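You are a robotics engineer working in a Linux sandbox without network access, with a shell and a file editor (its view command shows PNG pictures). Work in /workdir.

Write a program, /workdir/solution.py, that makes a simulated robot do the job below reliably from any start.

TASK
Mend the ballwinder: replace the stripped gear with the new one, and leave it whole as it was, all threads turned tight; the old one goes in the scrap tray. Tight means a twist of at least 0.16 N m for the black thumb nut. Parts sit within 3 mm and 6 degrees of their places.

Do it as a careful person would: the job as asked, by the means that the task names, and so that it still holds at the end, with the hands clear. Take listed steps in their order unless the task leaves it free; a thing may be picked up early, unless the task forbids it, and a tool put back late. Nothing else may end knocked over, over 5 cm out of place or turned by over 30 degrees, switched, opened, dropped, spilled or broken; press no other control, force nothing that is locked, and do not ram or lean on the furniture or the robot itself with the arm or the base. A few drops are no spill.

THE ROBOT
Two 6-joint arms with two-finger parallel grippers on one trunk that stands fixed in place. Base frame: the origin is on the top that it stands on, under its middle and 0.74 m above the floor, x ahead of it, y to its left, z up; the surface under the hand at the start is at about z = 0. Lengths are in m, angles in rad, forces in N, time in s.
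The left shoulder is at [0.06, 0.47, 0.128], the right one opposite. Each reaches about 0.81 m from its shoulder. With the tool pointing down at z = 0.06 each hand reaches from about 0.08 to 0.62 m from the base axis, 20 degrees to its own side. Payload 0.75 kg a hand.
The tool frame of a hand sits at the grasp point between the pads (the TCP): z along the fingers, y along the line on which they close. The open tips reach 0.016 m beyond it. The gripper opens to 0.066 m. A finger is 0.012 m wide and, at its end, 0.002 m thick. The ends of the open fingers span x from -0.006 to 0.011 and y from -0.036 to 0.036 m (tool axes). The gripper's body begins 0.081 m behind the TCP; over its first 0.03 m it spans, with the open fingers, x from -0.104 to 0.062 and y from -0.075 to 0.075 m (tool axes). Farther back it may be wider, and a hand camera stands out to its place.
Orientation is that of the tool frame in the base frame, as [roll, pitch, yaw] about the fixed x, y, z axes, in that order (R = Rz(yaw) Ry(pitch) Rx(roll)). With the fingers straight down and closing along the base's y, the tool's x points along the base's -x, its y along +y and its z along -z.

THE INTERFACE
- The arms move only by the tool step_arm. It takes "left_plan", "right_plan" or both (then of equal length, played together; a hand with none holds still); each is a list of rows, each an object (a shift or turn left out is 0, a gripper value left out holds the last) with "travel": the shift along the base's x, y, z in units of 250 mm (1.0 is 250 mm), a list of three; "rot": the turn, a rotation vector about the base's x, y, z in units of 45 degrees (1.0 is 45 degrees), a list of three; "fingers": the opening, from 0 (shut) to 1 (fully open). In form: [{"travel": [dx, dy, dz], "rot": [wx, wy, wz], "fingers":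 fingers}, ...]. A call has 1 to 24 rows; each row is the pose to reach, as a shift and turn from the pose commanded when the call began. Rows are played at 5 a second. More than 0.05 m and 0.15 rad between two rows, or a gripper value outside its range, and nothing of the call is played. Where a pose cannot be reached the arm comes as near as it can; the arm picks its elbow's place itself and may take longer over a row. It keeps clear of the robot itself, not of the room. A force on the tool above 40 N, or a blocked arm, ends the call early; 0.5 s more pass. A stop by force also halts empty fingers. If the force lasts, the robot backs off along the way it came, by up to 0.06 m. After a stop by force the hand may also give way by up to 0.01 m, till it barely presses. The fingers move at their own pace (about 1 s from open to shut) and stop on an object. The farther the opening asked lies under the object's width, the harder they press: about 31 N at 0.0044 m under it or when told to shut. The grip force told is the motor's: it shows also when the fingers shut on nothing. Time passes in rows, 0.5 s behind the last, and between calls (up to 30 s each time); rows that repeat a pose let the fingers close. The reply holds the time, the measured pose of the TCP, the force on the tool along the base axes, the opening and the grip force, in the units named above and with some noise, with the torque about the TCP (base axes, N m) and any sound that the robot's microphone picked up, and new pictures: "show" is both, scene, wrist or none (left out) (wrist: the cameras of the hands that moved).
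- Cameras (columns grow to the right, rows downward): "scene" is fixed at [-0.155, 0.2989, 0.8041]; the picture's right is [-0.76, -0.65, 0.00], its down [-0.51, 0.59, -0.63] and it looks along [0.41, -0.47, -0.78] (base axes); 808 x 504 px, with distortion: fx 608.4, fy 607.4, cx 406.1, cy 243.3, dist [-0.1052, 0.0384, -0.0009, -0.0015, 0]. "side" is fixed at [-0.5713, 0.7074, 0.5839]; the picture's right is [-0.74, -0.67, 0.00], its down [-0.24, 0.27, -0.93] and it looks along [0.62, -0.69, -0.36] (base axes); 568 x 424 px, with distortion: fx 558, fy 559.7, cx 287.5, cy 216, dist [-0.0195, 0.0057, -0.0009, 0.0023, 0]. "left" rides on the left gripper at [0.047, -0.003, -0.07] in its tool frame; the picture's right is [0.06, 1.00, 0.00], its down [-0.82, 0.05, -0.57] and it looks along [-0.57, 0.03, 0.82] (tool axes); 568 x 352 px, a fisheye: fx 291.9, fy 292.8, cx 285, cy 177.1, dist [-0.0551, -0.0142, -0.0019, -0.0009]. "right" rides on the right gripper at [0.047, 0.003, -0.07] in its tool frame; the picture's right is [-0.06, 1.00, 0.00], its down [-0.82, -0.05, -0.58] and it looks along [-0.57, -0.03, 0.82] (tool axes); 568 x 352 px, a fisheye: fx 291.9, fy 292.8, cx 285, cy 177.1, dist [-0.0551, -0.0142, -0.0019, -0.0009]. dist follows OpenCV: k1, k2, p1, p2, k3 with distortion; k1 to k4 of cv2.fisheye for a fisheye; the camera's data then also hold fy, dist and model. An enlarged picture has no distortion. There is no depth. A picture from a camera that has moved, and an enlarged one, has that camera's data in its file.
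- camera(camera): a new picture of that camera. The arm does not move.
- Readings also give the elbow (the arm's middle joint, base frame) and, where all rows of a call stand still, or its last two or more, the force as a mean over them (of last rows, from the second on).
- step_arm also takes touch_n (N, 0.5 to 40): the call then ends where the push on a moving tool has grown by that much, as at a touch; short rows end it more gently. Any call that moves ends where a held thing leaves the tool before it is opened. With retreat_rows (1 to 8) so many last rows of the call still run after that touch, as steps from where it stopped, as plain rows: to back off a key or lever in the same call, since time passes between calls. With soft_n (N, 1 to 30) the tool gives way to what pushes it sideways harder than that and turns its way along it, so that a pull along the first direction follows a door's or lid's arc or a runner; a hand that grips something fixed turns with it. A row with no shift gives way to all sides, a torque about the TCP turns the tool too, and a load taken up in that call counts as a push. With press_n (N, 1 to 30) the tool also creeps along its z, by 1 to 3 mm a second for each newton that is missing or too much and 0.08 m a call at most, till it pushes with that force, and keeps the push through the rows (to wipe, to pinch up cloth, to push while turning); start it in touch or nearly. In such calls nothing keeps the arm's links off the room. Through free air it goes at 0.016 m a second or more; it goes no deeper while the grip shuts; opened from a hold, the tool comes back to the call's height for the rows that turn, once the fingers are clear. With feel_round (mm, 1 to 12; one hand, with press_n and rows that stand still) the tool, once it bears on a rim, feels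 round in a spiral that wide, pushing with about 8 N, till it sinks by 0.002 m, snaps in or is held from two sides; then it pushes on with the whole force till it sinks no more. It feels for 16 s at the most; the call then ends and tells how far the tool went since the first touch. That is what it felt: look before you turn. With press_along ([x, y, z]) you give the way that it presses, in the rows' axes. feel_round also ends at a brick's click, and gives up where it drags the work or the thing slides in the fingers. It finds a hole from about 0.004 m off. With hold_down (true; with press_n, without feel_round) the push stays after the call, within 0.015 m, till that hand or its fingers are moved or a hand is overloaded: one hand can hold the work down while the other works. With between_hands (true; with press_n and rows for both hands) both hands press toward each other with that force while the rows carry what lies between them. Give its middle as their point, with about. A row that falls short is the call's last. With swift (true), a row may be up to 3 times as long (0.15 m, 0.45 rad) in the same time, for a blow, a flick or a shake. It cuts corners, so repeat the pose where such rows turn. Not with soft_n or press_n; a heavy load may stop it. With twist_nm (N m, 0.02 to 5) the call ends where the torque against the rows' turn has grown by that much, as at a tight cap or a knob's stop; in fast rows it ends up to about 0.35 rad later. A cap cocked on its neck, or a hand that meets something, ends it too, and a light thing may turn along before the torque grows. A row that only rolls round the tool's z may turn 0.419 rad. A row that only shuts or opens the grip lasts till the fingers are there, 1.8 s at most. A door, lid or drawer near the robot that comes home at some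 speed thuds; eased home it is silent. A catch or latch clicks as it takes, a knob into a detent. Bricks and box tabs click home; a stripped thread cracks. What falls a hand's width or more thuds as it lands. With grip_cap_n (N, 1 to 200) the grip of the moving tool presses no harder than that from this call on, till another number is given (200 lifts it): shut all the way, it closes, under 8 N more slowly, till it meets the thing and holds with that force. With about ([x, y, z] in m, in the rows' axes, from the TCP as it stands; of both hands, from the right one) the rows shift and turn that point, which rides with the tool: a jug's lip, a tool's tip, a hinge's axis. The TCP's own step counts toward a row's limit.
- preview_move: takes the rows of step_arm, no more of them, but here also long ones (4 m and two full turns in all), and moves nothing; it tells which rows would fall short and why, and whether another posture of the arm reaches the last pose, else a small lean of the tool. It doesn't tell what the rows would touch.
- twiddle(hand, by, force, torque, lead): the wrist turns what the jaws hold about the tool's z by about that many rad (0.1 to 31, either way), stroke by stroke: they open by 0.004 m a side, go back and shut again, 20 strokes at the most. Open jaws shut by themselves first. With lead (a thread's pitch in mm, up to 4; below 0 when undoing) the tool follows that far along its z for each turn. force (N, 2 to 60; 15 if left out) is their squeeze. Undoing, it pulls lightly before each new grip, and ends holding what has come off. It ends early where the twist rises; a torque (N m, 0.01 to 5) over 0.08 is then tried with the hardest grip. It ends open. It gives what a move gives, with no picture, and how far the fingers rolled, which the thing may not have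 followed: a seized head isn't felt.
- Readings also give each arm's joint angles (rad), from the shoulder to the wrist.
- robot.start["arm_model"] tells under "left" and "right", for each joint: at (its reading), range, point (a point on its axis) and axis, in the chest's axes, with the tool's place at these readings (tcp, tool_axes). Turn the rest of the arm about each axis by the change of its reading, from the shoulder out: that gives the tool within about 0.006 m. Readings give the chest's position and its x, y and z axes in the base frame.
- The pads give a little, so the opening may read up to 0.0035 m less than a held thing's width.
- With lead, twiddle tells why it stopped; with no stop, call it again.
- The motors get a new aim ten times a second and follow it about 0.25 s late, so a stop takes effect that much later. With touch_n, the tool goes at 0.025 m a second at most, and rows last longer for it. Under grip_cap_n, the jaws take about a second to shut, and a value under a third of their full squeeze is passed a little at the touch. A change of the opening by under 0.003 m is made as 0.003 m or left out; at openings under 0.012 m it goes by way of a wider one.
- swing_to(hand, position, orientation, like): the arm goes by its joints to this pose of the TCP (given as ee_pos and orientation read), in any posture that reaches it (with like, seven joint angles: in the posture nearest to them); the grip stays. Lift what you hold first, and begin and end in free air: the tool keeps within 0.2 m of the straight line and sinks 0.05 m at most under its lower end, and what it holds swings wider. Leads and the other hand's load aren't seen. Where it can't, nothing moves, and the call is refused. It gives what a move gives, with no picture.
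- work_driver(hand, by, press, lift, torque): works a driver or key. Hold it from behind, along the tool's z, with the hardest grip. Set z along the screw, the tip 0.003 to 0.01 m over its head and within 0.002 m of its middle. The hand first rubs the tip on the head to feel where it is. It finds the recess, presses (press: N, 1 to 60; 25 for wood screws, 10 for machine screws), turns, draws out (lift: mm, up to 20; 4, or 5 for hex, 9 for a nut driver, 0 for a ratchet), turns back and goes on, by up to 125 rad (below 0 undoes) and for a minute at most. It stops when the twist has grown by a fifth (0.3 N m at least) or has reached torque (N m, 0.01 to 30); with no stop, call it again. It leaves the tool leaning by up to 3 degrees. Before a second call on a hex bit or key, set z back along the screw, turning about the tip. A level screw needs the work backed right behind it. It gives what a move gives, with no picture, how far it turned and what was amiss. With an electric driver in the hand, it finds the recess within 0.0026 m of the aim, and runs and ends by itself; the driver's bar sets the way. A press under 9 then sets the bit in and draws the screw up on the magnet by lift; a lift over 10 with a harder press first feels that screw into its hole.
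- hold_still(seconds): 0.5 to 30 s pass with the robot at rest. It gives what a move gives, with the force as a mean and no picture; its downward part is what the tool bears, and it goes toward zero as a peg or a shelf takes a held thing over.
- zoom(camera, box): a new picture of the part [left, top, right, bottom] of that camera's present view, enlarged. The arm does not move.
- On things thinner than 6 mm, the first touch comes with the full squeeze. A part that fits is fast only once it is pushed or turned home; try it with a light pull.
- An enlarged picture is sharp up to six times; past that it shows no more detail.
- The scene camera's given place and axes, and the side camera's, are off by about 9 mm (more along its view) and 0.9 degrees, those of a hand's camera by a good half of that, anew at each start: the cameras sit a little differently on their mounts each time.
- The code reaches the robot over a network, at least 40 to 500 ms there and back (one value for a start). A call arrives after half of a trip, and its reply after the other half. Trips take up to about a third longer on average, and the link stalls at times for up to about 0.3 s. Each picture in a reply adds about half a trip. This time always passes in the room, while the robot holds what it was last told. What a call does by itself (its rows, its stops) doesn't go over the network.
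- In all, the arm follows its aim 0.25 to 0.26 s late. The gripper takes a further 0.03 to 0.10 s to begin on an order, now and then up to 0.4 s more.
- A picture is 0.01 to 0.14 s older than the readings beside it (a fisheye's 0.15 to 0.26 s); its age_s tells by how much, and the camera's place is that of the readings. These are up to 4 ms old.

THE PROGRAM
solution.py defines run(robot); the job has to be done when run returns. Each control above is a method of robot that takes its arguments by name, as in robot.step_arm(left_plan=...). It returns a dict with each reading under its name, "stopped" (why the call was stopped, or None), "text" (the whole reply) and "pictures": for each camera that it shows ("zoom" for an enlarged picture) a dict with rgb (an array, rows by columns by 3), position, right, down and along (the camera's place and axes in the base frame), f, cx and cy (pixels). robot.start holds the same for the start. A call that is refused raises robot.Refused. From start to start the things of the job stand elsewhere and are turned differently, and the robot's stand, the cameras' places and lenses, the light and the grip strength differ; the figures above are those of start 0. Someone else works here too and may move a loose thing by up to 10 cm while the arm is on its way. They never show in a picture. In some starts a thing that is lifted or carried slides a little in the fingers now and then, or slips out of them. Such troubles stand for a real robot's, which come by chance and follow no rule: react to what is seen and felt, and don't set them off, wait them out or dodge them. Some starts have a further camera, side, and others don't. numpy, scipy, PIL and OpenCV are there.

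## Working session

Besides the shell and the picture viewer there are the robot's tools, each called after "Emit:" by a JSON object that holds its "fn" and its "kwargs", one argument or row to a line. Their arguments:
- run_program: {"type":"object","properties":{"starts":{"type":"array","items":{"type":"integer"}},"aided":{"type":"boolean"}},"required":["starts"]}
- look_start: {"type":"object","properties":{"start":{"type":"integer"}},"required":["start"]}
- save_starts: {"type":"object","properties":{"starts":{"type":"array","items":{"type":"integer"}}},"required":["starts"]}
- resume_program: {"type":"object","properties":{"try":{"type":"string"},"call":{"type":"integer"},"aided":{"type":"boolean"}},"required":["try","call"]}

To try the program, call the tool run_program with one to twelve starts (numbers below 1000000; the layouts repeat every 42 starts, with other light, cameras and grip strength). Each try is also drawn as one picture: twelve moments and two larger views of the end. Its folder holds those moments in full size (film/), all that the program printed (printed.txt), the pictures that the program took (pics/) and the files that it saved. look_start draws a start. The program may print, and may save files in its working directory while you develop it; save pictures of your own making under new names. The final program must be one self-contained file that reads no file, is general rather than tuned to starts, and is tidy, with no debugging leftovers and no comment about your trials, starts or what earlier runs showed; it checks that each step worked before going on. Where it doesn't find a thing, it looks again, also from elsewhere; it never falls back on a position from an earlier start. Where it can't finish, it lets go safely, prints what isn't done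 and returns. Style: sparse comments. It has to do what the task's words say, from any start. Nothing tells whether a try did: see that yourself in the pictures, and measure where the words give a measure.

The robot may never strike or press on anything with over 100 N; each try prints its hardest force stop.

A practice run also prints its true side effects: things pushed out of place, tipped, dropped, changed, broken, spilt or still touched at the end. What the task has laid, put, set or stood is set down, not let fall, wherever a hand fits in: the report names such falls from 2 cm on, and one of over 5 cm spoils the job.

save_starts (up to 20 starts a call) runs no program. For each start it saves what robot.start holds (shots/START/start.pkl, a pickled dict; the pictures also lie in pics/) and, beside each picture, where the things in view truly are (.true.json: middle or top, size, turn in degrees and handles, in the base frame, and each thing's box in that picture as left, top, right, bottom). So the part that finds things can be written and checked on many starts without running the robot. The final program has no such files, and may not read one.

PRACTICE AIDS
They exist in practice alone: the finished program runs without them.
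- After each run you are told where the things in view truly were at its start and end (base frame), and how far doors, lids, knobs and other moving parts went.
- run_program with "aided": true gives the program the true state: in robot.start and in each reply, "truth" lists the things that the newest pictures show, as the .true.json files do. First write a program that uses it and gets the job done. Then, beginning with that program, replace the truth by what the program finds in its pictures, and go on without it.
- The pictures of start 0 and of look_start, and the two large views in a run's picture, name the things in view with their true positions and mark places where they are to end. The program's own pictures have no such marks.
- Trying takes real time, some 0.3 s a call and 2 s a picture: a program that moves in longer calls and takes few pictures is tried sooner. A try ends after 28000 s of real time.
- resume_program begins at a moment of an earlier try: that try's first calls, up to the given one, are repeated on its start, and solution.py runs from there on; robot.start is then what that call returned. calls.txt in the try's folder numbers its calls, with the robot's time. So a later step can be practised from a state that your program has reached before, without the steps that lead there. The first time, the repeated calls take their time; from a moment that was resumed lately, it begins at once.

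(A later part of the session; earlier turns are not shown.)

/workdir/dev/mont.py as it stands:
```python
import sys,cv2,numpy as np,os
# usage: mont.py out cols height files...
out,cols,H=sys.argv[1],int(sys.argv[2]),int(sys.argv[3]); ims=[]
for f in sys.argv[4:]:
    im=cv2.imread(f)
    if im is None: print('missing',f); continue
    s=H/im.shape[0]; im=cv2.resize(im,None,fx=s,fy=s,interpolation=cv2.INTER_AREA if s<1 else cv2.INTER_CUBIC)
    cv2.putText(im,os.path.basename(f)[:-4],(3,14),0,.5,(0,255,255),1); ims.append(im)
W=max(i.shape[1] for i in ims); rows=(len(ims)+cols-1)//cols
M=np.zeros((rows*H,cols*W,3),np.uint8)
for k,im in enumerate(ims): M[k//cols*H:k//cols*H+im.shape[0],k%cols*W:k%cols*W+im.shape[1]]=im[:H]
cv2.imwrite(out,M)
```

View /workdir/dev/a.png

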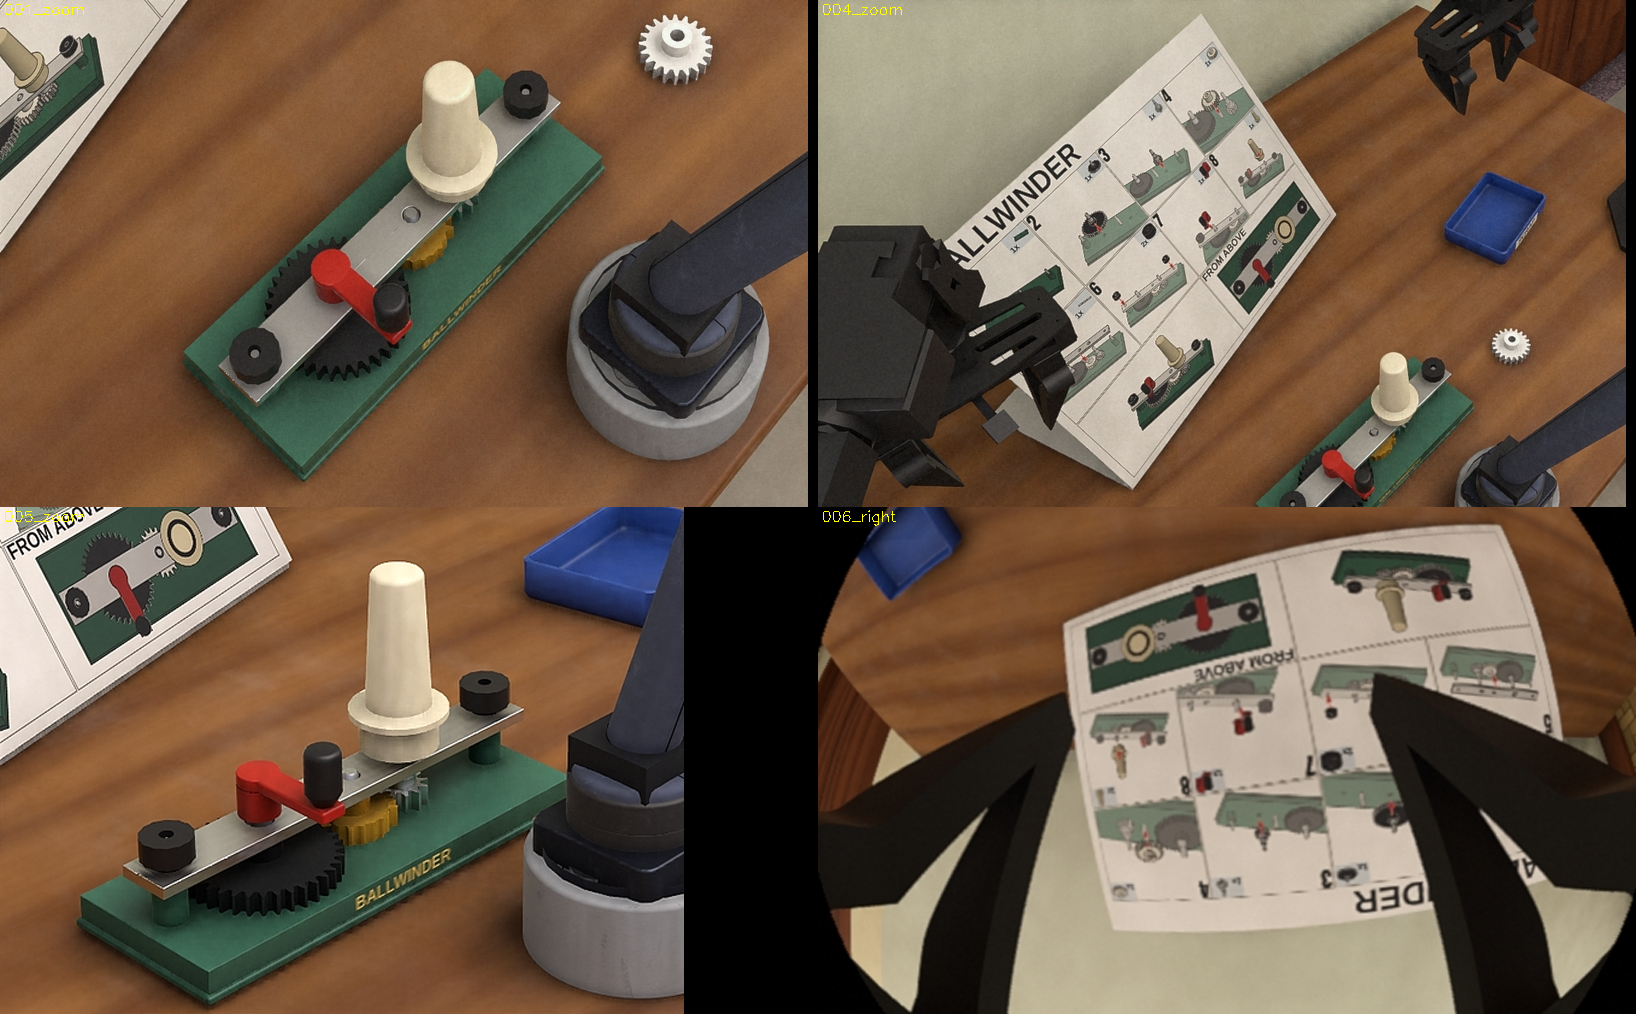

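View /workdir/dev/b.png

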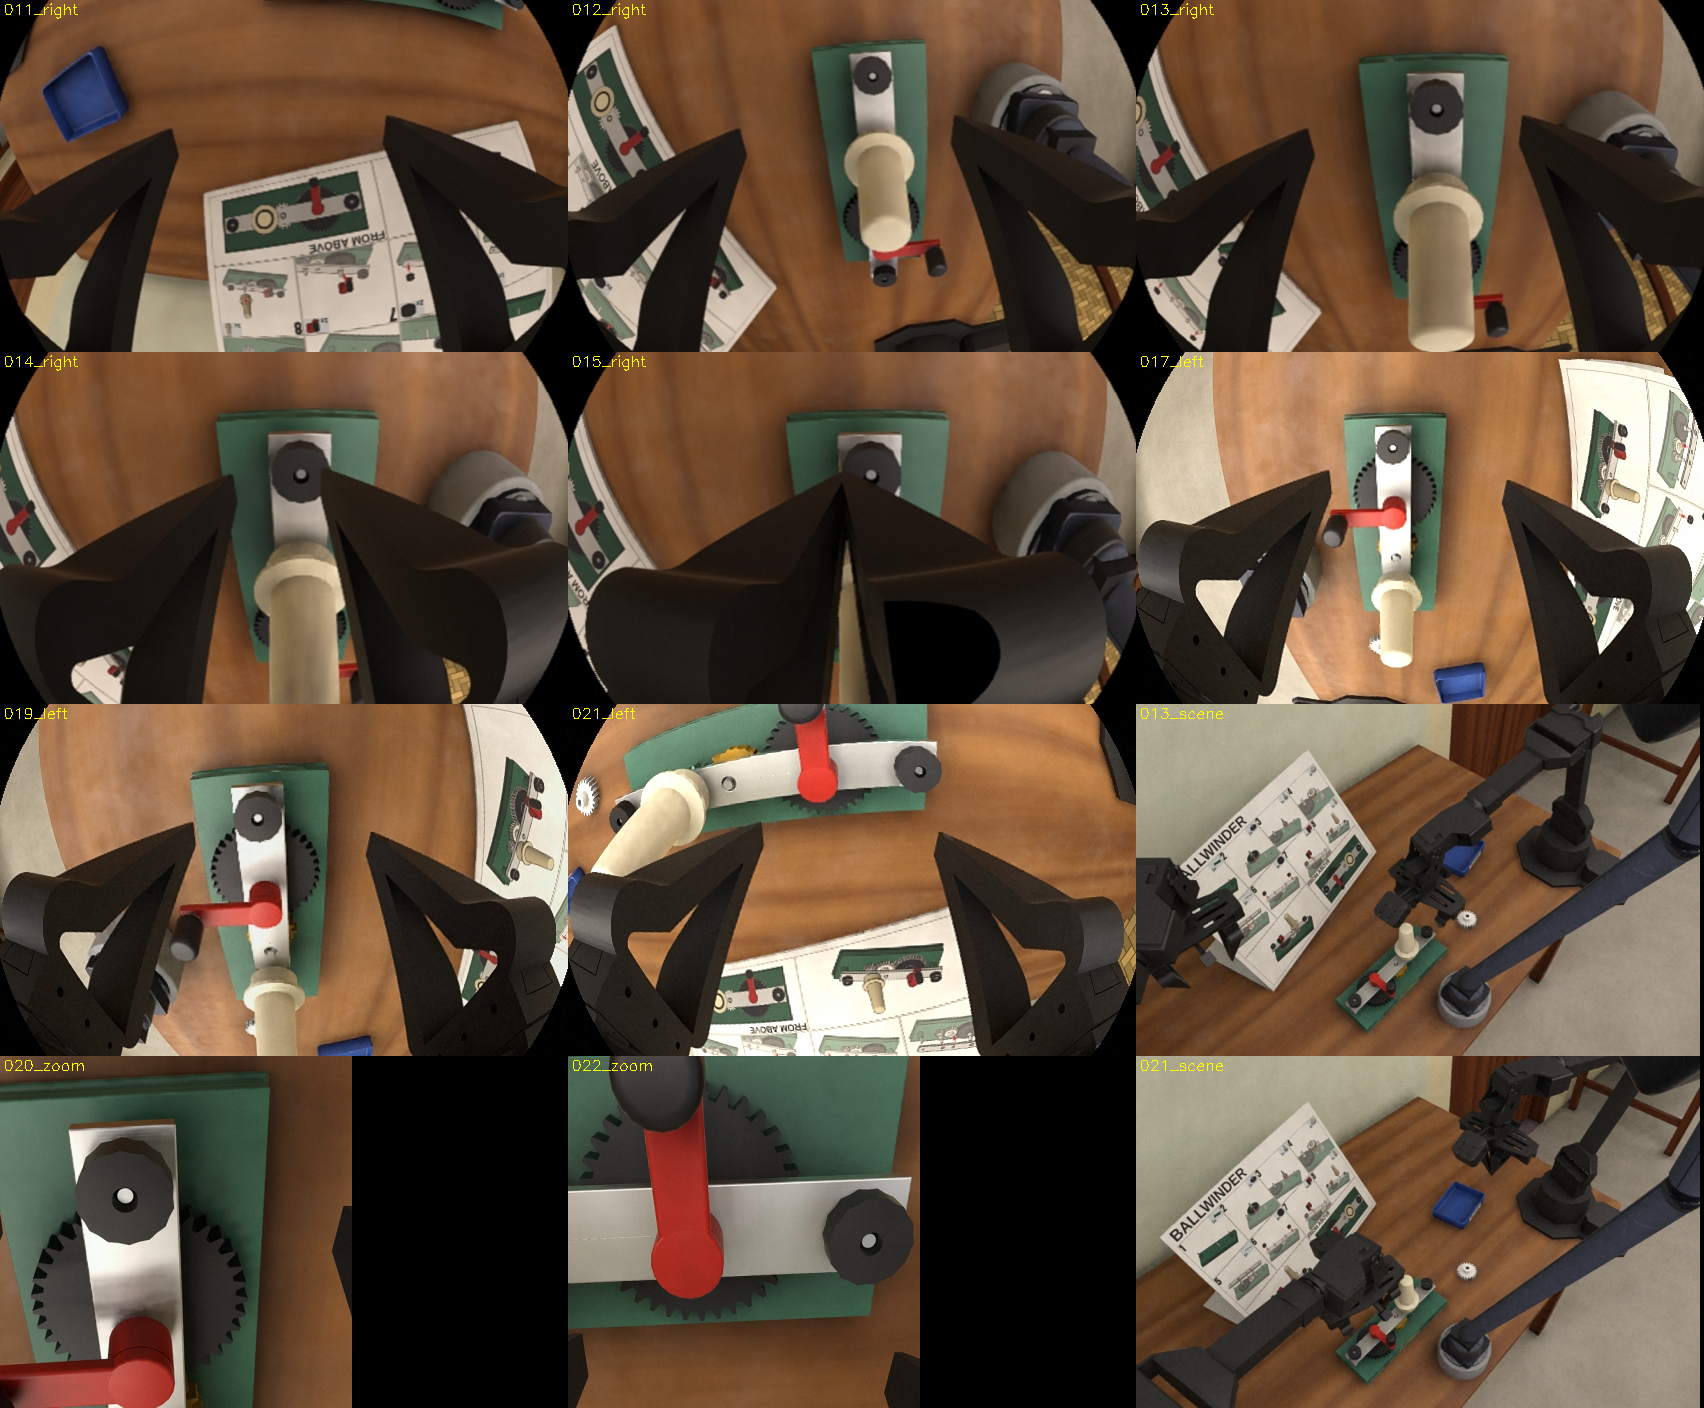

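View /workdir/dev/c.png

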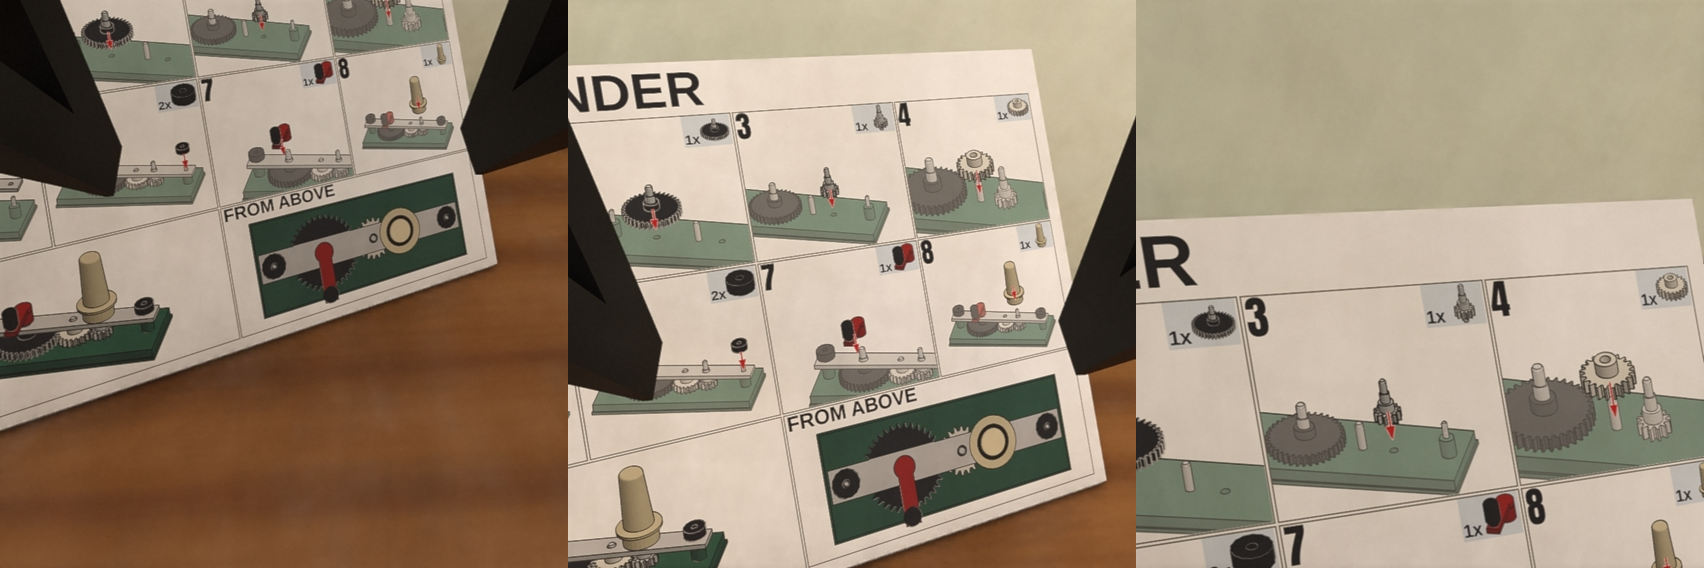

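```bash
cd /workdir; cat > solution.py <<'E'
import numpy as np, pickle, time, os
from scipy.spatial.transform import Rotation as Rot
def run(robot):
    print(os.getcwd(), os.path.exists('/workdir/dev/mont.py'))
    st={'r':robot.start}; log=[]
    def pose(h): 
        r=st['r']; return np.array(r[h+'_ee_pos']),Rot.from_euler('xyz',r[h+'_orientation'])
    cmd={h:pose(h) for h in ('left','right')}
    def down(yaw,tilt=0): return Rot.from_euler('z',yaw,degrees=True)*Rot.from_euler('y',180+tilt,degrees=True)
    def go(h,p,R,show='none',f=None,hold=0):
        p0,R0=cmd[h]; d=np.array(p)-p0; w=(R*R0.inv()).as_rotvec()
        n=int(max(np.linalg.norm(d)/.03,np.linalg.norm(w)/.14))+1
        rows=[dict(travel=list(d*k/n/.25),rot=list(w*k/n/(np.pi/4))) for k in list(range(1,n+1))+[n]*hold]
        if f is not None: 
            for r in rows: r['fingers']=f
        t=time.time()
        r=robot.step_arm(**{h+'_plan':rows}); st['r']=r; cmd[h]=(np.array(p),R)
        log.append(dict(h=h,p=np.array(p),R=R.as_matrix(),r=r,dt=time.time()-t))
        if show!='none':
            t=time.time(); c=robot.camera(camera=h); log[-1]['pic']=c['pictures'][h]; log[-1]['dtp']=time.time()-t
        return r
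    def zoom(h,b):
        log[-1].setdefault('zooms',[]).append(robot.zoom(camera=h,box=b)['pictures']['zoom'])
    rng=np.random.default_rng(0)
    go('left',[.2,.30,.25],down(-90))
    go('right',[.2,-.25,.25],down(90))
    for h,s in (('right',1),('left',-1)):
        go(h,[.2,-s*.25,.12],down(90*s,25))
        for f in (1,.75,.5,.25,.1,1):
            go(h,[.2,-s*.25,.12],down(90*s,25),'w',f,hold=3)
            if f<.6: zoom(h,[200,80,370,250])
        go(h,[.2,-s*.25,.22],down(90*s))
        for p,yaw,tilt in (([.14,.05-s*.15,.18],0,0),([.14,.05-s*.05,.18],0,0),([.14,.05-s*.05,.18],30,0),([.14,.05-s*.05,.18],60,0),([.14,.05-s*.05,.18],0,0),([.14,.05-s*.05,.18],-30,0),([.14,.05-s*.05,.18],-60,0),([.14,.05-s*.05,.18],0,20),
                       ([.2,.05-s*.15,.18],0,0),([.14,.05-s*.2,.10],0,0),([.14,.05-s*.2,.05],0,0),([.14,.05-s*.2,.05],0,-25),([.14,.05-s*.15,.05],0,0),([.14,.05-s*.15,.1],0,0),([.14,.05-s*.12,.1],0,0)):
            go(h,p,down(90*s+yaw,tilt),'w')
        zoom(h,[200,60,370,230])
        p=np.array([.14,.05-s*.13,.1])
        for ax in range(3):
            for k,d in enumerate([1,1,1,1,1,-1,-1,-1,-1,-1,-1,-1,-1,-1,-1,1,1,1,1,1]):
                p=p.copy(); p[ax]+=d*.002
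                go(h,p,down(90*s),'w' if k in (4,9,14,19) else 'none')
        go(h,[.2,-s*.3,.22],down(90*s))
    print(robot.camera(camera='left').keys())
    pickle.dump((robot.start,log),open('log.pkl','wb'))
E
```

```text
(no output)
```

Emit:
{"fn": "run_program", "kwargs": {
  "starts": [0,8]
}}

```text
start 0: the program ran to its end; ended at 178 s after 245 calls; force stops 0; side effects: none; picture: runs/005_start0/film.png
truly, at the start (base frame, m): large drive gear middle [0.14, 0.097, 0.035], turned -90.0 degrees; spindle pinion middle [0.14, 0.009, 0.035], turned -90.0 degrees; new gear middle [0.114, -0.157, 0.01], turned -24.0 degrees; bridge plate middle [0.14, 0.05, 0.042], turned -90.0 degrees; black thumb nut middle [0.14, 0.15, 0.052], turned -90.0 degrees; black thumb nut middle [0.14, -0.05, 0.052], turned -90.0 degrees; ballwinder crank middle [0.119, 0.097, 0.073], turned -90.0 degrees; winding cone middle [0.14, 0.009, 0.094], turned -90.0 degrees; stripped gear middle [0.14, 0.041, 0.028], turned -90.0 degrees; scrap tray top [0.249, -0.297, 0.004], turned -79.0 degrees; leaflet middle [0.445, 0.062, 0.133], turned -74.0 degrees; ballwinder base middle [0.14, 0.05, 0.029], turned -90.0 degrees; scrap tray middle [0.249, -0.297, 0.013], turned -79.0 degrees
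truly, at the end (base frame, m): large drive gear middle [0.14, 0.097, 0.035], turned -90.0 degrees; spindle pinion middle [0.14, 0.009, 0.035], turned -90.0 degrees; new gear middle [0.114, -0.157, 0.01], turned -24.0 degrees; bridge plate middle [0.14, 0.05, 0.042], turned -90.0 degrees; black thumb nut middle [0.14, 0.15, 0.052], turned -90.0 degrees; black thumb nut middle [0.14, -0.05, 0.052], turned -90.0 degrees; ballwinder crank middle [0.119, 0.097, 0.073], turned -90.0 degrees; winding cone middle [0.14, 0.009, 0.094], turned -90.0 degrees; stripped gear middle [0.14, 0.041, 0.028], turned -90.0 degrees; scrap tray top [0.249, -0.297, 0.004], turned -79.0 degrees; scrap tray middle [0.249, -0.297, 0.013], turned -79.0 degrees; ballwinder base middle [0.14, 0.05, 0.029], turned -90.0 degrees; leaflet middle [0.445, 0.062, 0.133], turned -74.0 degrees
/workdir/runs/005_start0 True
dict_keys(['stopped', 'text', 'taken', 'pictures'])

start 8: the program ran to its end; ended at 235 s after 245 calls; force stops 2, the hardest at 50 N; side effects: none; picture: runs/005_start8/film.png
truly, at the start (base frame, m): large drive gear middle [0.11, -0.097, 0.035], turned 90.0 degrees; spindle pinion middle [0.11, -0.009, 0.035], turned 90.0 degrees; new gear middle [0.019, 0.115, 0.01], turned -133.0 degrees; bridge plate middle [0.11, -0.05, 0.042], turned 90.0 degrees; black thumb nut middle [0.11, -0.15, 0.052], turned 90.0 degrees; black thumb nut middle [0.11, 0.05, 0.052], turned 90.0 degrees; ballwinder crank middle [0.131, -0.097, 0.073], turned 90.0 degrees; winding cone middle [0.11, -0.009, 0.094], turned 90.0 degrees; stripped gear middle [0.11, -0.041, 0.028], turned 90.0 degrees; scrap tray top [0.204, 0.273, 0.004], turned -29.0 degrees; scrap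 tray middle [0.204, 0.273, 0.013], turned -29.0 degrees; ballwinder base middle [0.11, -0.05, 0.029], turned 90.0 degrees
truly, at the end (base frame, m): large drive gear middle [0.11, -0.097, 0.035], turned 90.0 degrees; spindle pinion middle [0.11, -0.009, 0.035], turned 90.0 degrees; new gear middle [0.019, 0.115, 0.01], turned -133.0 degrees; bridge plate middle [0.11, -0.05, 0.042], turned 90.0 degrees; black thumb nut middle [0.11, -0.15, 0.053], turned 91.0 degrees; black thumb nut middle [0.11, 0.05, 0.052], turned 90.0 degrees; ballwinder crank middle [0.131, -0.097, 0.073], turned 90.0 degrees; winding cone middle [0.11, -0.009, 0.094], turned 90.0 degrees; stripped gear middle [0.11, -0.041, 0.028], turned 90.0 degrees; scrap tray top [0.204, 0.273, 0.004], turned -29.0 degrees; scrap tray middle [0.204, 0.273, 0.013], turned -29.0 degrees; ballwinder base middle [0.11, -0.05, 0.029], turned 90.0 degrees
/workdir/runs/005_start8 True
dict_keys(['stopped', 'text', 'taken', 'pictures'])
```

```bash
cd /workdir; ls runs runs/*8; cat runs/*start8/printed.txt
```

```text
runs:
004_start0
005_start0
005_start8

runs/005_start8:
calls.txt
film
film.png
log.pkl
pics
printed.txt
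solution.py
/workdir/runs/005_start8 True
dict_keys(['stopped', 'text', 'taken', 'pictures'])
```

```bash
cd /workdir; mkdir -p src; cat > src/a_geom.py <<'E'
import cv2
import numpy as np
from scipy.optimize import least_squares
from scipy.spatial.transform import Rotation

MM = 1e-3
DEG = np.pi / 180


# ---------------------------------------------------------------- poses

def pose(p=(0, 0, 0), w=(0, 0, 0)):
    T = np.eye(4)
    T[:3, :3] = cv2.Rodrigues(np.array(w, float))[0]
    T[:3, 3] = p
    return T


def inv(T):
    U = np.eye(4)
    U[:3, :3] = T[:3, :3].T
    U[:3, 3] = -T[:3, :3].T @ T[:3, 3]
    return U


def apply(T, P):
    return np.asarray(P) @ T[:3, :3].T + T[:3, 3]


def rotvec(R):
    return Rotation.from_matrix(R[:3, :3]).as_rotvec()


def gap(A, B):
    """Shift and turn, in outer axes, that lead from pose A to pose B."""
    return np.r_[B[:3, 3] - A[:3, 3], rotvec(B[:3, :3] @ A[:3, :3].T)]


def moved(T, d):
    U = pose(T[:3, 3] + d[:3], d[3:])
    U[:3, :3] = U[:3, :3] @ T[:3, :3]
    return U


def raised(T, dz):
    return pose((0, 0, dz)) @ T


def flat(x, y, z=0.0, yaw=0.0):
    return pose((x, y, z), (0, 0, yaw))


def down(p, yaw, lean=0.0):
    """Tool pose with the fingers down and the camera looking toward yaw."""
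    return flat(*p, yaw) @ pose(w=(0, np.pi + lean, 0))


def yaw_of(T):
    return np.arctan2(T[1, 0], T[0, 0])


def heading(T):
    return np.arctan2(-T[0, 1], T[1, 1])


def tilt_of(T):
    return np.arccos(np.clip(abs(T[2, 2]), 0, 1))


def wrap(a, period=2 * np.pi):
    return (a + period / 2) % period - period / 2


def norm(v):
    return float(np.linalg.norm(v))
E
cat > dev/kin.py <<'E'
import sys; sys.path.insert(0,'/workdir/src')
from a_geom import *
class Kin:
    def __init__(s,start,h):
        m=start['arm_model'][h]; u=[0,1,3,4,5,6]
        s.at=np.array(m['at'])[u]; s.lim=np.array(m['range'])[u]; ch=np.array(start['chest position'])
        s.pt=np.array(m['point'])[u]+ch; s.ax=np.array(m['axis'])[u]; s.ax/=np.linalg.norm(s.ax,axis=1)[:,None]
        s.T0=pose(np.array(m['tcp'])+ch,rotvec(np.array(m['tool_axes']).T))
    def fk(s,q):
        T=np.eye(4); A=[];P=[]
        for a,p,d in zip(s.ax,s.pt,q-s.at):
            A.append(T[:3,:3]@a);P.append(apply(T,p))
            U=pose(w=a*d);U[:3,3]=p-U[:3,:3]@p;T=T@U
        T=T@s.T0;A=np.array(A)
        return T,np.vstack([np.cross(A,T[:3,3]-np.array(P)).T,A.T])
    def ik(s,G,q):
        q=np.array(q,float)
        for i in range(20):
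            T,J=s.fk(q);e=gap(T,G)
            if norm(e)<1e-7:break
            q+=np.clip(np.linalg.solve(J,e),-.4,.4)
        return q
def rd(r,h):
    T=np.eye(4);T[:3,:3]=Rotation.from_euler('xyz',r[h+'_orientation']).as_matrix();T[:3,3]=r[h+'_ee_pos'];return T
def jq(r,h): return np.array(r[h+'_joint angles'])[[0,1,3,4,5,6]]
E
cat > dev/fr.py <<'E'
from kin import *; import pickle
np.set_printoptions(precision=1,suppress=True,linewidth=200,floatmode='fixed')
st,log=pickle.load(open('/workdir/runs/005_start0/log.pkl','rb'))
K={h:Kin(st,h) for h in ('left','right')};pq={h:K[h].at for h in K}
f=lambda v:' '.join('%6.1f'%x for x in v)
for l in log[:88]:
    h=l['h'];r=l['r'];T=rd(r,h);q0=jq(r,h);q=K[h].ik(T,q0);G=np.eye(4);G[:3,:3]=l['R'];G[:3,3]=l['p'];qc=K[h].ik(G,q0)
    print(h[0],'e',f(gap(G,T)[:3]*1e3),'| dq',f(np.clip((q-pq[h])*1e3,-99,99)),'| q-qc',f((q-qc)*1e3),'|',f(r[h+'_force']),'%.1f'%(abs(q-q0).max()*1e3),'%.1f'%l['dt']);pq[h]=q
print(np.mean([l['dtp'] for l in log if 'dtp' in l]))
E
cd dev; python3 fr.py
```

```text
l e    3.4   -3.9    5.5 | dq  -45.6  -99.0   99.0   19.0   41.3  -99.0 | q-qc  -18.6   23.9  -36.1   20.3   20.2  -13.3 |    3.5   -3.8    2.1 1.4 2.0
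r e    2.1   -0.1    4.0 | dq   65.0  -99.0   99.0   17.9  -99.0  -99.0 | q-qc  -20.5   13.4  -24.9   17.9   25.6  -11.9 |    1.8    3.8    1.6 1.2 2.0
r e   -1.8   -2.2    7.8 | dq   99.0   99.0   99.0  -99.0  -99.0   99.0 | q-qc  -12.9  -22.3   -5.4   20.4   20.6  -19.5 |   -1.0    0.4    2.2 0.8 1.6
r e   -1.6   -2.2    7.3 | dq    0.4    2.0    0.0   -1.4   -0.4   -1.1 | q-qc  -12.5  -20.4   -5.4   19.0   20.2  -20.6 |    1.0   -0.6    2.5 0.9 0.9
r e   -1.6   -2.1    7.3 | dq   -0.1   -1.0    0.7    0.4   -1.6   -1.1 | q-qc  -12.6  -21.4   -4.7   19.4   18.6  -21.7 |    1.0    0.9    1.6 1.9 1.2
r e   -1.6   -2.6    6.6 | dq   -0.2    0.8    2.2   -0.9   -1.1    0.4 | q-qc  -12.8  -20.7   -2.5   18.5   17.5  -21.3 |    0.0    0.5    2.5 1.5 1.0
r e   -1.5   -2.6    6.5 | dq   -0.8   -1.0    0.9    0.5   -1.9   -0.7 | q-qc  -13.5  -21.6   -1.6   19.0   15.5  -22.1 |   -0.2    1.0    1.8 2.2 1.0
r e   -1.5   -2.5    6.5 | dq    0.1    0.3   -0.3    0.1    0.1    0.1 | q-qc  -13.4  -21.3   -1.9   19.1   15.6  -22.0 |    0.9    1.2    1.0 2.1 0.9
r e   -1.7   -2.9    6.1 | dq    0.1    3.5   -0.9   -0.1    3.9    1.6 | q-qc  -13.2  -17.9   -2.8   18.9   19.6  -20.4 |   -0.1    1.1    1.3 1.5 1.3
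r e   -0.4   -1.2    0.4 | dq  -99.0  -99.0  -72.5   99.0    3.6  -99.0 | q-qc  -13.4   15.4  -14.5   15.8   28.7  -17.3 |    1.7    1.7   -2.5 2.2 1.0
r e    0.5   -6.3    1.9 | dq   99.0   99.0  -99.0    3.4  -99.0   99.0 | q-qc  -15.0  -14.4   12.0   19.0   12.1  -23.3 |   -1.1   -3.7   -0.5 1.5 1.2
r e   -0.7   -3.9   -1.5 | dq   51.1   99.0  -99.0    0.9   99.0   56.6 | q-qc   -8.3  -11.4   23.2   19.9   -6.2  -11.1 |   -1.5   -6.5   -2.8 1.5 1.0
r e   -0.8   -3.4    0.7 | dq   -0.2   13.9  -29.2    1.1   30.0  -99.0 | q-qc   -8.6    2.4   -5.9   21.4   24.0   -3.3 |   -2.0   -8.3   -2.7 1.6 0.9
r e    0.2   -2.5    0.9 | dq   -0.0    9.8  -16.2   -4.1   12.8  -99.0 | q-qc   -8.7   12.2  -22.1   17.5   37.1    0.1 |   -1.4   -8.2   -2.5 1.7 0.9
r e   -0.4    0.9   -4.4 | dq    0.5    4.1   11.1    5.0  -25.5   99.0 | q-qc   -8.0   16.3  -11.2   21.9   11.1  -16.4 |    2.4    8.3    1.4 1.8 1.4
r e    1.3   -0.0   -8.7 | dq    0.1   -1.2   16.2   -9.1  -13.5   99.0 | q-qc   -7.9   15.3    4.8   12.4   -2.2   -8.3 |    2.0    9.4    1.5 1.0 1.0
r e    0.0   -1.1   -8.9 | dq    7.0   -5.7    9.8  -10.9   -4.8   99.0 | q-qc   -0.9    9.7   14.3    1.2   -6.7   -1.0 |    1.1    1.3   -1.7 2.2 1.0
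r e    0.2   -0.9    1.0 | dq   13.1   99.0  -99.0  -38.7   99.0  -99.0 | q-qc   -8.9    2.9   -8.3   22.9   10.6   10.6 |   -1.9  -10.4   -3.0 0.5 1.5
r e    1.8   -3.4   -1.1 | dq  -99.0  -99.0   99.0   49.1  -99.0  -99.0 | q-qc  -13.7   10.2   -9.6   12.5   26.8  -11.7 |    2.5    6.9    1.1 2.5 1.0
r e    3.2   -3.0    1.1 | dq   99.0  -99.0   99.0    1.4  -99.0   99.0 | q-qc  -19.5    4.3   -9.0   13.9   24.9  -26.9 |    1.3    5.8   -0.5 1.1 0.9
r e    1.8   -4.5   10.7 | dq    1.0   47.8   94.1    5.0  -99.0    1.2 | q-qc  -18.5  -33.7    1.5   19.0   29.3  -25.7 |    0.4   -0.5    2.8 2.8 0.7
r e   -2.8   -2.8    2.1 | dq  -73.0  -99.0   99.0   99.0  -99.0  -99.0 | q-qc   -8.9   -8.5   -3.7   29.8   36.1  -40.9 |    0.9    4.6   -1.9 2.5 1.0
r e   -2.4   -4.7    3.9 | dq   99.0   99.0  -99.0  -99.0   99.0   99.0 | q-qc   -6.1  -21.7   16.8   21.4    3.9  -16.2 |   -0.8   -5.6   -0.5 1.7 1.0
r e   -3.5   -5.2   -5.6 | dq    2.8  -49.7  -82.0   -2.0   99.0    1.5 | q-qc   -3.4    4.0   15.2   19.4    4.4  -14.6 |    0.6    0.1   -3.6 1.4 0.7
r e   -1.3   -6.4    2.3 | dq    9.7   63.7  -99.0    0.5   32.8   14.1 | q-qc   -9.2  -21.5   23.0   19.9    0.4  -16.1 |   -1.1   -4.3   -0.5 1.5 0.7
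r e   -3.9   -1.9   -4.5 | dq   -1.5    2.6   20.7    0.2   -4.9   -1.6 | q-qc   -0.8    9.8    2.4   20.1    8.2   -7.8 |    1.5    7.7   -0.3 1.6 0.6
r e   -3.5   -2.6   -5.0 | dq   -6.2    0.1    1.7   -0.1   -1.7   -5.2 | q-qc   -2.2    8.6    5.9   20.0    6.0   -8.2 |    0.9    3.5   -1.0 0.9 0.6
r e   -2.7   -3.1   -4.8 | dq   -7.1    0.1   -0.9   -0.2    0.9   -7.0 | q-qc   -4.4    7.4    6.9   19.9    6.3  -10.3 |    0.5    3.1   -2.0 1.8 0.5
r e   -2.9   -3.5   -4.8 | dq   -4.6    0.0   -0.0   -0.1    0.1   -4.6 | q-qc   -4.1    6.1    8.8   19.8    5.8  -10.0 |    0.0    2.0   -2.0 1.9 0.6
r e   -2.3   -4.4   -4.5 | dq   -6.8   -1.2    0.7   -0.2    0.7   -6.8 | q-qc   -6.1    3.5   11.4   19.6    5.9  -11.9 |   -0.3    0.1   -2.1 1.5 0.9
r e   -0.3   -4.3   -4.5 | dq    0.1    0.3   -0.4    0.0    0.1    0.1 | q-qc  -10.9    5.2    9.0   19.6    6.6  -16.7 |    0.2    2.6   -1.9 1.4 0.5
r e    0.3   -4.2   -4.7 | dq    3.5   -0.4    1.3    0.1   -1.0    3.4 | q-qc  -12.3    6.1    8.5   19.7    6.2  -18.2 |    0.8    4.8   -1.9 1.2 0.5
r e    0.3   -3.3   -3.9 | dq    5.4    0.3   -3.3    0.1    2.9    5.4 | q-qc  -11.8    7.7    3.3   19.8    9.7  -17.7 |    2.0    5.4   -1.0 2.5 0.5
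r e    0.1   -3.0   -4.0 | dq    5.5   -0.5    1.0    0.1   -0.7    5.5 | q-qc  -11.2    8.5    2.5   19.9    9.6  -17.1 |    2.1    5.4   -0.8 1.6 0.5
r e    1.2   -2.7   -3.5 | dq    2.1   -1.5    0.3    0.5   -0.8    1.9 | q-qc  -14.0    8.2    1.1   20.4    9.3  -20.1 |    1.8    7.5   -1.2 1.2 0.5
r e    0.7   -2.4   -3.3 | dq    6.3   -1.0    0.6    0.1    0.2    5.3 | q-qc  -12.6    8.5   -0.0   20.5   10.0  -19.8 |    1.9    6.7   -0.7 2.2 0.5
r e    0.8   -2.5   -2.7 | dq    5.6   -2.5    1.4   -1.9    0.5    8.3 | q-qc  -12.0    7.2   -0.3   18.6   11.1  -16.4 |    1.6    6.7   -0.9 1.1 0.8
r e    1.7   -2.3   -2.7 | dq    2.8   -0.1    0.1    0.1   -0.1    2.8 | q-qc  -14.1    8.2   -1.8   18.6   11.5  -18.6 |    1.8    6.0    0.3 0.9 0.5
r e    1.4   -2.9   -3.2 | dq    4.6   -1.1    3.4    1.8   -0.0    3.9 | q-qc  -14.5    8.2    0.0   20.4   11.9  -19.6 |    2.5    6.4   -0.3 1.2 0.5
r e    1.9   -2.7   -3.0 | dq    4.8   -0.8    0.3   -2.0   -0.0    4.5 | q-qc  -14.7    8.6   -1.2   18.4   12.3  -20.0 |    1.2    6.8   -1.1 2.8 0.5
r e   -0.4   -2.6   -2.8 | dq    0.6   -1.3    1.1    0.4   -1.8    0.4 | q-qc   -9.1    6.1    1.5   18.8   10.0  -14.7 |    0.6    4.1   -0.6 1.3 0.5
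r e   -1.8   -2.7   -2.8 | dq   -1.5    0.1   -0.1   -0.0    0.0   -1.5 | q-qc   -5.7    5.1    3.0   18.8    9.6  -11.2 |    1.5    5.6   -0.3 1.2 0.5
r e   -2.3   -3.1   -2.7 | dq   -3.9   -0.4    0.3   -0.1    0.2   -3.9 | q-qc   -4.6    3.5    4.9   18.7    9.4  -10.1 |    0.5    3.8   -2.0 1.3 0.5
r e   -2.3   -3.6   -2.7 | dq   -6.2   -0.0    0.1    2.0    0.5   -5.9 | q-qc   -5.9    2.3    6.7   20.7    9.3  -11.1 |    0.0    1.9   -1.4 1.7 0.8
r e   -2.4   -3.8   -2.8 | dq   -4.8    0.7   -0.7   -0.1    0.0   -4.7 | q-qc   -5.7    1.8    7.8   20.6    8.9  -10.9 |   -0.1    0.3   -2.4 1.7 0.5
r e   -2.1   -4.9   -1.2 | dq    0.4   -1.1   -4.2   -1.5    2.0   -1.0 | q-qc   -6.3   -5.3   12.1   19.1    8.3  -12.9 |   -0.3   -2.4   -1.6 1.4 0.7
r e   -1.7   -5.2    0.1 | dq   -0.7    0.2   -4.9    1.3   -1.1   -1.2 | q-qc   -8.0  -11.1   15.7   20.4    4.6  -15.2 |   -0.3   -3.0   -2.3 1.3 0.5
r e   -0.8   -3.8    2.6 | dq   -0.2    3.3  -13.7   -0.6    3.1    0.1 | q-qc   -9.2  -13.8   10.6   19.9    5.1  -16.1 |   -1.5   -4.3   -0.2 1.3 0.5
r e   -0.7   -4.4    3.2 | dq    0.5    3.6   -7.2   -0.0    3.7    0.6 | q-qc   -9.7  -16.2   12.0   19.9    6.1  -16.5 |   -1.2   -5.3   -0.9 1.4 0.6
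r e   -1.0   -4.7    2.4 | dq    1.6    5.8   -5.5    0.0   -0.4    2.6 | q-qc   -9.1  -16.4   15.3   19.9    3.0  -14.9 |   -1.7   -5.7   -1.0 1.0 0.5
r e   -1.0   -2.7    2.4 | dq    0.0    0.0    0.0    0.0    0.0    0.0 | q-qc   -8.1  -10.4    6.5   19.9    5.7  -13.9 |    0.1   -2.1    0.9 1.0 0.5
r e   -1.1   -1.0    1.9 | dq    0.3    0.8    0.6   -0.4    0.5    0.5 | q-qc   -6.8   -3.6   -1.5   19.4    8.9  -12.5 |   -0.3    2.9    2.0 1.4 0.5
r e   -1.5   -0.7    0.2 | dq   -0.4   -0.1    6.2    1.0   -0.8   -1.7 | q-qc   -6.2    2.3   -3.9   20.4   10.8  -13.2 |    1.2    4.4    0.4 2.2 0.5
r e   -1.5   -0.7   -1.4 | dq   -0.5   -1.1    7.3   -1.1   -1.3   -1.1 | q-qc   -5.7    7.2   -5.2   19.3   12.0  -13.3 |    1.2    6.6   -1.3 0.9 0.5
r e   -2.3   -2.0   -3.5 | dq   -0.1   -3.9   13.3    0.8   -3.1    0.6 | q-qc   -4.8    9.3   -0.4   20.1   11.5  -11.8 |    1.0    7.1   -0.3 0.9 0.5
r e   -1.9   -1.3   -3.2 | dq   -1.7   -4.0    4.6   -0.0   -0.6   -1.7 | q-qc   -5.5   11.2   -4.3   20.1   13.4  -12.4 |    1.5    7.3   -1.3 1.0 0.6
r e   -2.0   -1.6   -4.0 | dq   -1.0   -5.9   11.3    0.0   -5.4   -1.1 | q-qc   -5.4   11.3   -1.4   20.1   10.5  -12.5 |    1.5    7.6   -1.2 1.4 0.5
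r e   -2.2   -1.8   -3.1 | dq   -0.7   -7.8    7.8   -0.0   -0.0   -0.7 | q-qc   -5.0    9.5   -2.0   20.1   12.9  -12.1 |    0.3    6.6   -0.6 1.4 1.0
r e   -1.9   -2.0   -3.0 | dq   -2.1   -7.6   10.4    0.4   -4.7   -2.4 | q-qc   -6.1    7.8    0.1   20.5   10.6  -13.4 |    0.7    7.6    0.1 2.1 0.6
r e   -1.8   -1.6   -2.9 | dq   -1.1   -4.8    6.4   -0.0   -1.6   -1.1 | q-qc   -6.2    8.9   -1.8   20.5   11.4  -13.5 |    1.1    7.0   -0.1 1.8 0.5
r e   -1.7   -4.0   -2.9 | dq   -0.5   -1.1    1.6   -0.0   -0.4   -0.5 | q-qc   -7.7    1.9    8.0   20.5    8.6  -15.1 |    0.8    1.0   -1.8 1.5 0.5
r e   -1.1   -4.4   -1.7 | dq   -0.2    0.4   -4.9   -1.0   -0.8    0.2 | q-qc   -8.9   -3.6   11.4   19.6    5.4  -15.9 |   -0.4   -2.9   -2.5 1.1 0.5
r e   -0.5   -4.0    1.2 | dq   -0.3    0.2  -10.8    0.3    4.5   -0.4 | q-qc  -10.3   -9.3    9.0   19.8    7.5  -17.4 |   -0.8   -3.7   -1.6 0.8 0.5
r e   -0.4   -4.6    2.5 | dq    0.2    0.9   -5.9    0.7    2.1   -0.0 | q-qc  -11.1  -14.4   11.6   20.5    7.1  -18.4 |   -1.8   -5.3   -1.0 1.3 0.5
r e   -0.3   -4.5    2.4 | dq    0.7    5.2   -7.0    0.5   -0.2    1.5 | q-qc  -11.5  -15.1   13.0   21.0    4.4  -17.9 |   -1.5   -5.7   -1.3 1.8 1.0
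r e   -0.8   -4.4    1.1 | dq    1.7    1.5   -4.7   -0.9    7.0    2.2 | q-qc   -9.8  -11.2   12.2   20.0    5.2  -15.7 |   -1.0   -5.8   -0.9 2.3 0.6
r e   -0.9   -4.3    0.2 | dq    0.5    0.1   -4.1   -0.5    5.9   -0.2 | q-qc   -9.3   -8.8   11.8   19.5    5.0  -15.9 |   -1.1   -3.6   -1.5 1.3 0.5
r e   -0.8   -4.4   -1.0 | dq   -0.7   -0.4   -2.2    0.8    3.9   -0.9 | q-qc   -9.9   -6.9   13.5   20.3    2.7  -16.8 |   -1.1   -3.0   -2.2 2.2 0.5
r e   -1.2   -5.1   -2.9 | dq    1.0   -0.1   -0.2   -0.9    4.2    2.4 | q-qc   -8.9   -4.7   17.2   19.4    0.7  -14.4 |   -0.1   -2.5   -2.2 0.8 0.5
r e   -1.2   -4.6   -3.1 | dq    0.5    0.6   -7.3   -0.5    8.6    0.8 | q-qc   -8.4   -1.9   13.8   18.9    3.1  -13.6 |    0.7   -1.7   -2.5 1.8 0.5
r e   -1.2   -4.6   -1.1 | dq    0.0   -0.0    0.0   -0.0    0.0    0.0 | q-qc   -8.4   -4.1    9.9   18.9    9.3  -13.6 |   -0.4   -0.8   -0.5 1.7 0.5
r e   -1.2   -4.4    0.9 | dq   -0.1   -0.6    0.8    0.5   -2.2   -0.3 | q-qc   -8.5   -7.0    6.8   19.4   13.3  -13.9 |    0.2    0.7   -0.5 0.9 0.9
r e   -0.8   -3.2    3.0 | dq   -0.6   -0.6    0.4    0.6   -6.9   -0.9 | q-qc   -9.1   -9.8    3.4   19.9   12.6  -14.8 |    0.1    1.8    1.5 1.0 0.5
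r e   -0.6   -2.1    5.0 | dq   -0.5   -0.2    0.2    1.4   -5.9   -1.1 | q-qc   -9.7  -12.4   -0.2   21.3   12.8  -15.9 |    1.0    1.1    1.8 2.1 0.5
r e   -0.7   -2.6    5.7 | dq    0.2    1.1    3.0   -0.4   -2.2    0.3 | q-qc   -9.5  -13.6   -0.9   20.9   16.7  -15.6 |    0.3    2.1    1.4 2.6 0.6
r e   -0.5   -2.4    6.3 | dq    0.1   -0.9    6.2   -0.9  -10.6   -0.8 | q-qc   -9.4  -16.9    1.6   20.0   12.2  -16.4 |   -0.1    0.6    2.0 1.8 0.5
r e   -0.4   -2.1    7.8 | dq   -0.3    0.3    1.3    0.5   -3.6    1.5 | q-qc   -9.7  -19.0   -0.8   20.5   14.7  -15.0 |    0.3    0.4    2.8 1.6 0.5
r e   -0.2   -1.6    7.2 | dq   -0.3    4.1    3.5    0.3   -8.6   -1.6 | q-qc  -10.0  -17.4   -0.9   20.8   12.3  -16.6 |   -0.1    0.8    2.1 2.0 0.5
r e   -0.2   -1.0    7.9 | dq    0.3    3.3   -0.1    0.0   -3.3    0.2 | q-qc   -9.7  -16.6   -4.6   20.8   15.2  -16.3 |    1.0    0.7    2.5 1.7 0.8
r e   -0.5   -1.4    7.3 | dq    0.6    2.4    5.9   -0.2   -7.4    0.6 | q-qc   -9.1  -16.7   -2.2   20.6   13.9  -15.8 |   -0.2    0.6    2.3 1.4 0.5
r e   -0.6   -1.9    4.8 | dq    0.4    1.4   -0.3   -0.9    2.7    0.8 | q-qc   -8.7  -12.7    1.1   19.7   10.5  -15.0 |   -1.6   -4.4   -0.8 0.9 0.5
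r e   -0.6   -2.8    2.8 | dq   -0.9    0.5   -0.8    0.9    5.5   -0.2 | q-qc   -9.6   -9.7    3.9   20.6    9.9  -15.2 |   -0.2   -1.2   -0.5 1.5 0.5
r e   -1.1   -3.9    1.0 | dq    0.7   -0.7    0.3   -0.1    5.5    0.8 | q-qc   -8.9   -7.9    7.9   20.5    9.3  -14.4 |   -1.0   -3.2   -1.8 1.3 0.5
r e   -1.1   -4.6   -0.9 | dq   -0.0   -0.4    0.2   -0.7    3.1   -1.7 | q-qc   -9.0   -5.9   11.8   19.8    6.3  -16.1 |    1.0   -1.2   -2.1 1.4 0.5
r e   -1.3   -5.3   -2.4 | dq   -0.2    1.0   -3.2    0.7    8.4   -0.3 | q-qc   -9.2   -2.4   12.4   20.5    8.6  -16.4 |   -0.2    0.1   -1.8 1.7 0.5
r e   -0.3    0.8    2.8 | dq  -99.0  -99.0   99.0    3.7   99.0  -99.0 | q-qc  -18.9    7.4  -14.5   24.5   16.3  -17.8 |    1.4    2.6    1.8 2.9 1.6
l e   -1.9    3.9    6.3 | dq   99.0   99.0   85.5  -99.0  -99.0   99.0 | q-qc  -14.4  -13.7   -5.5   19.2   29.0  -16.4 |   -2.4    4.3   -0.9 2.3 1.0
l e   -1.5    3.9    5.9 | dq    1.5    1.3    0.4   -3.8   -1.1   -0.1 | q-qc  -12.9  -12.4   -5.0   15.5   27.8  -16.6 |   -3.0    4.9   -0.8 0.9 0.8
0.8121332652641066
```

```bash
cd /workdir; cat > dev/ex.py <<'E'
import pickle,cv2,numpy as np
st,log=pickle.load(open('/workdir/runs/005_start0/log.pkl','rb'))
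L=[(i,l) for i,l in enumerate(log) if 'pic' in l]
print([(i,l['h'][0]) for i,l in L])
def m(idx,out,cols=3):
    ims=[]
    for i in idx:
        im=(log[i]['pic'] if i>0 else log[-i]['zooms'][0])['rgb'][:,:,::-1].copy()
        if i<0: im=cv2.copyMakeBorder(cv2.resize(im,(352,352),interpolation=cv2.INTER_AREA),0,0,0,216,0)
        cv2.putText(im,str(i),(3,14),0,.5,(0,255,255),1);ims.append(im)
    cv2.imwrite(out,np.vstack([np.hstack(ims[k:k+cols]) for k in range(0,len(ims),cols)]))
m([3,5,-5,87,89,-90,20,21,22,104,105,106],'/workdir/dev/a.png')
E
python3 dev/ex.py
```

```text
[(3, 'r'), (4, 'r'), (5, 'r'), (6, 'r'), (7, 'r'), (8, 'r'), (10, 'r'), (11, 'r'), (12, 'r'), (13, 'r'), (14, 'r'), (15, 'r'), (16, 'r'), (17, 'r'), (18, 'r'), (19, 'r'), (20, 'r'), (21, 'r'), (22, 'r'), (23, 'r'), (24, 'r'), (29, 'r'), (34, 'r'), (39, 'r'), (44, 'r'), (49, 'r'), (54, 'r'), (59, 'r'), (64, 'r'), (69, 'r'), (74, 'r'), (79, 'r'), (84, 'r'), (87, 'l'), (88, 'l'), (89, 'l'), (90, 'l'), (91, 'l'), (92, 'l'), (94, 'l'), (95, 'l'), (96, 'l'), (97, 'l'), (98, 'l'), (99, 'l'), (100, 'l'), (101, 'l'), (102, 'l'), (103, 'l'), (104, 'l'), (105, 'l'), (106, 'l'), (107, 'l'), (108, 'l'), (113, 'l'), (118, 'l'), (123, 'l'), (128, 'l'), (133, 'l'), (138, 'l'), (143, 'l'), (148, 'l'), (153, 'l'), (158, 'l'), (163, 'l'), (168, 'l')]
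```

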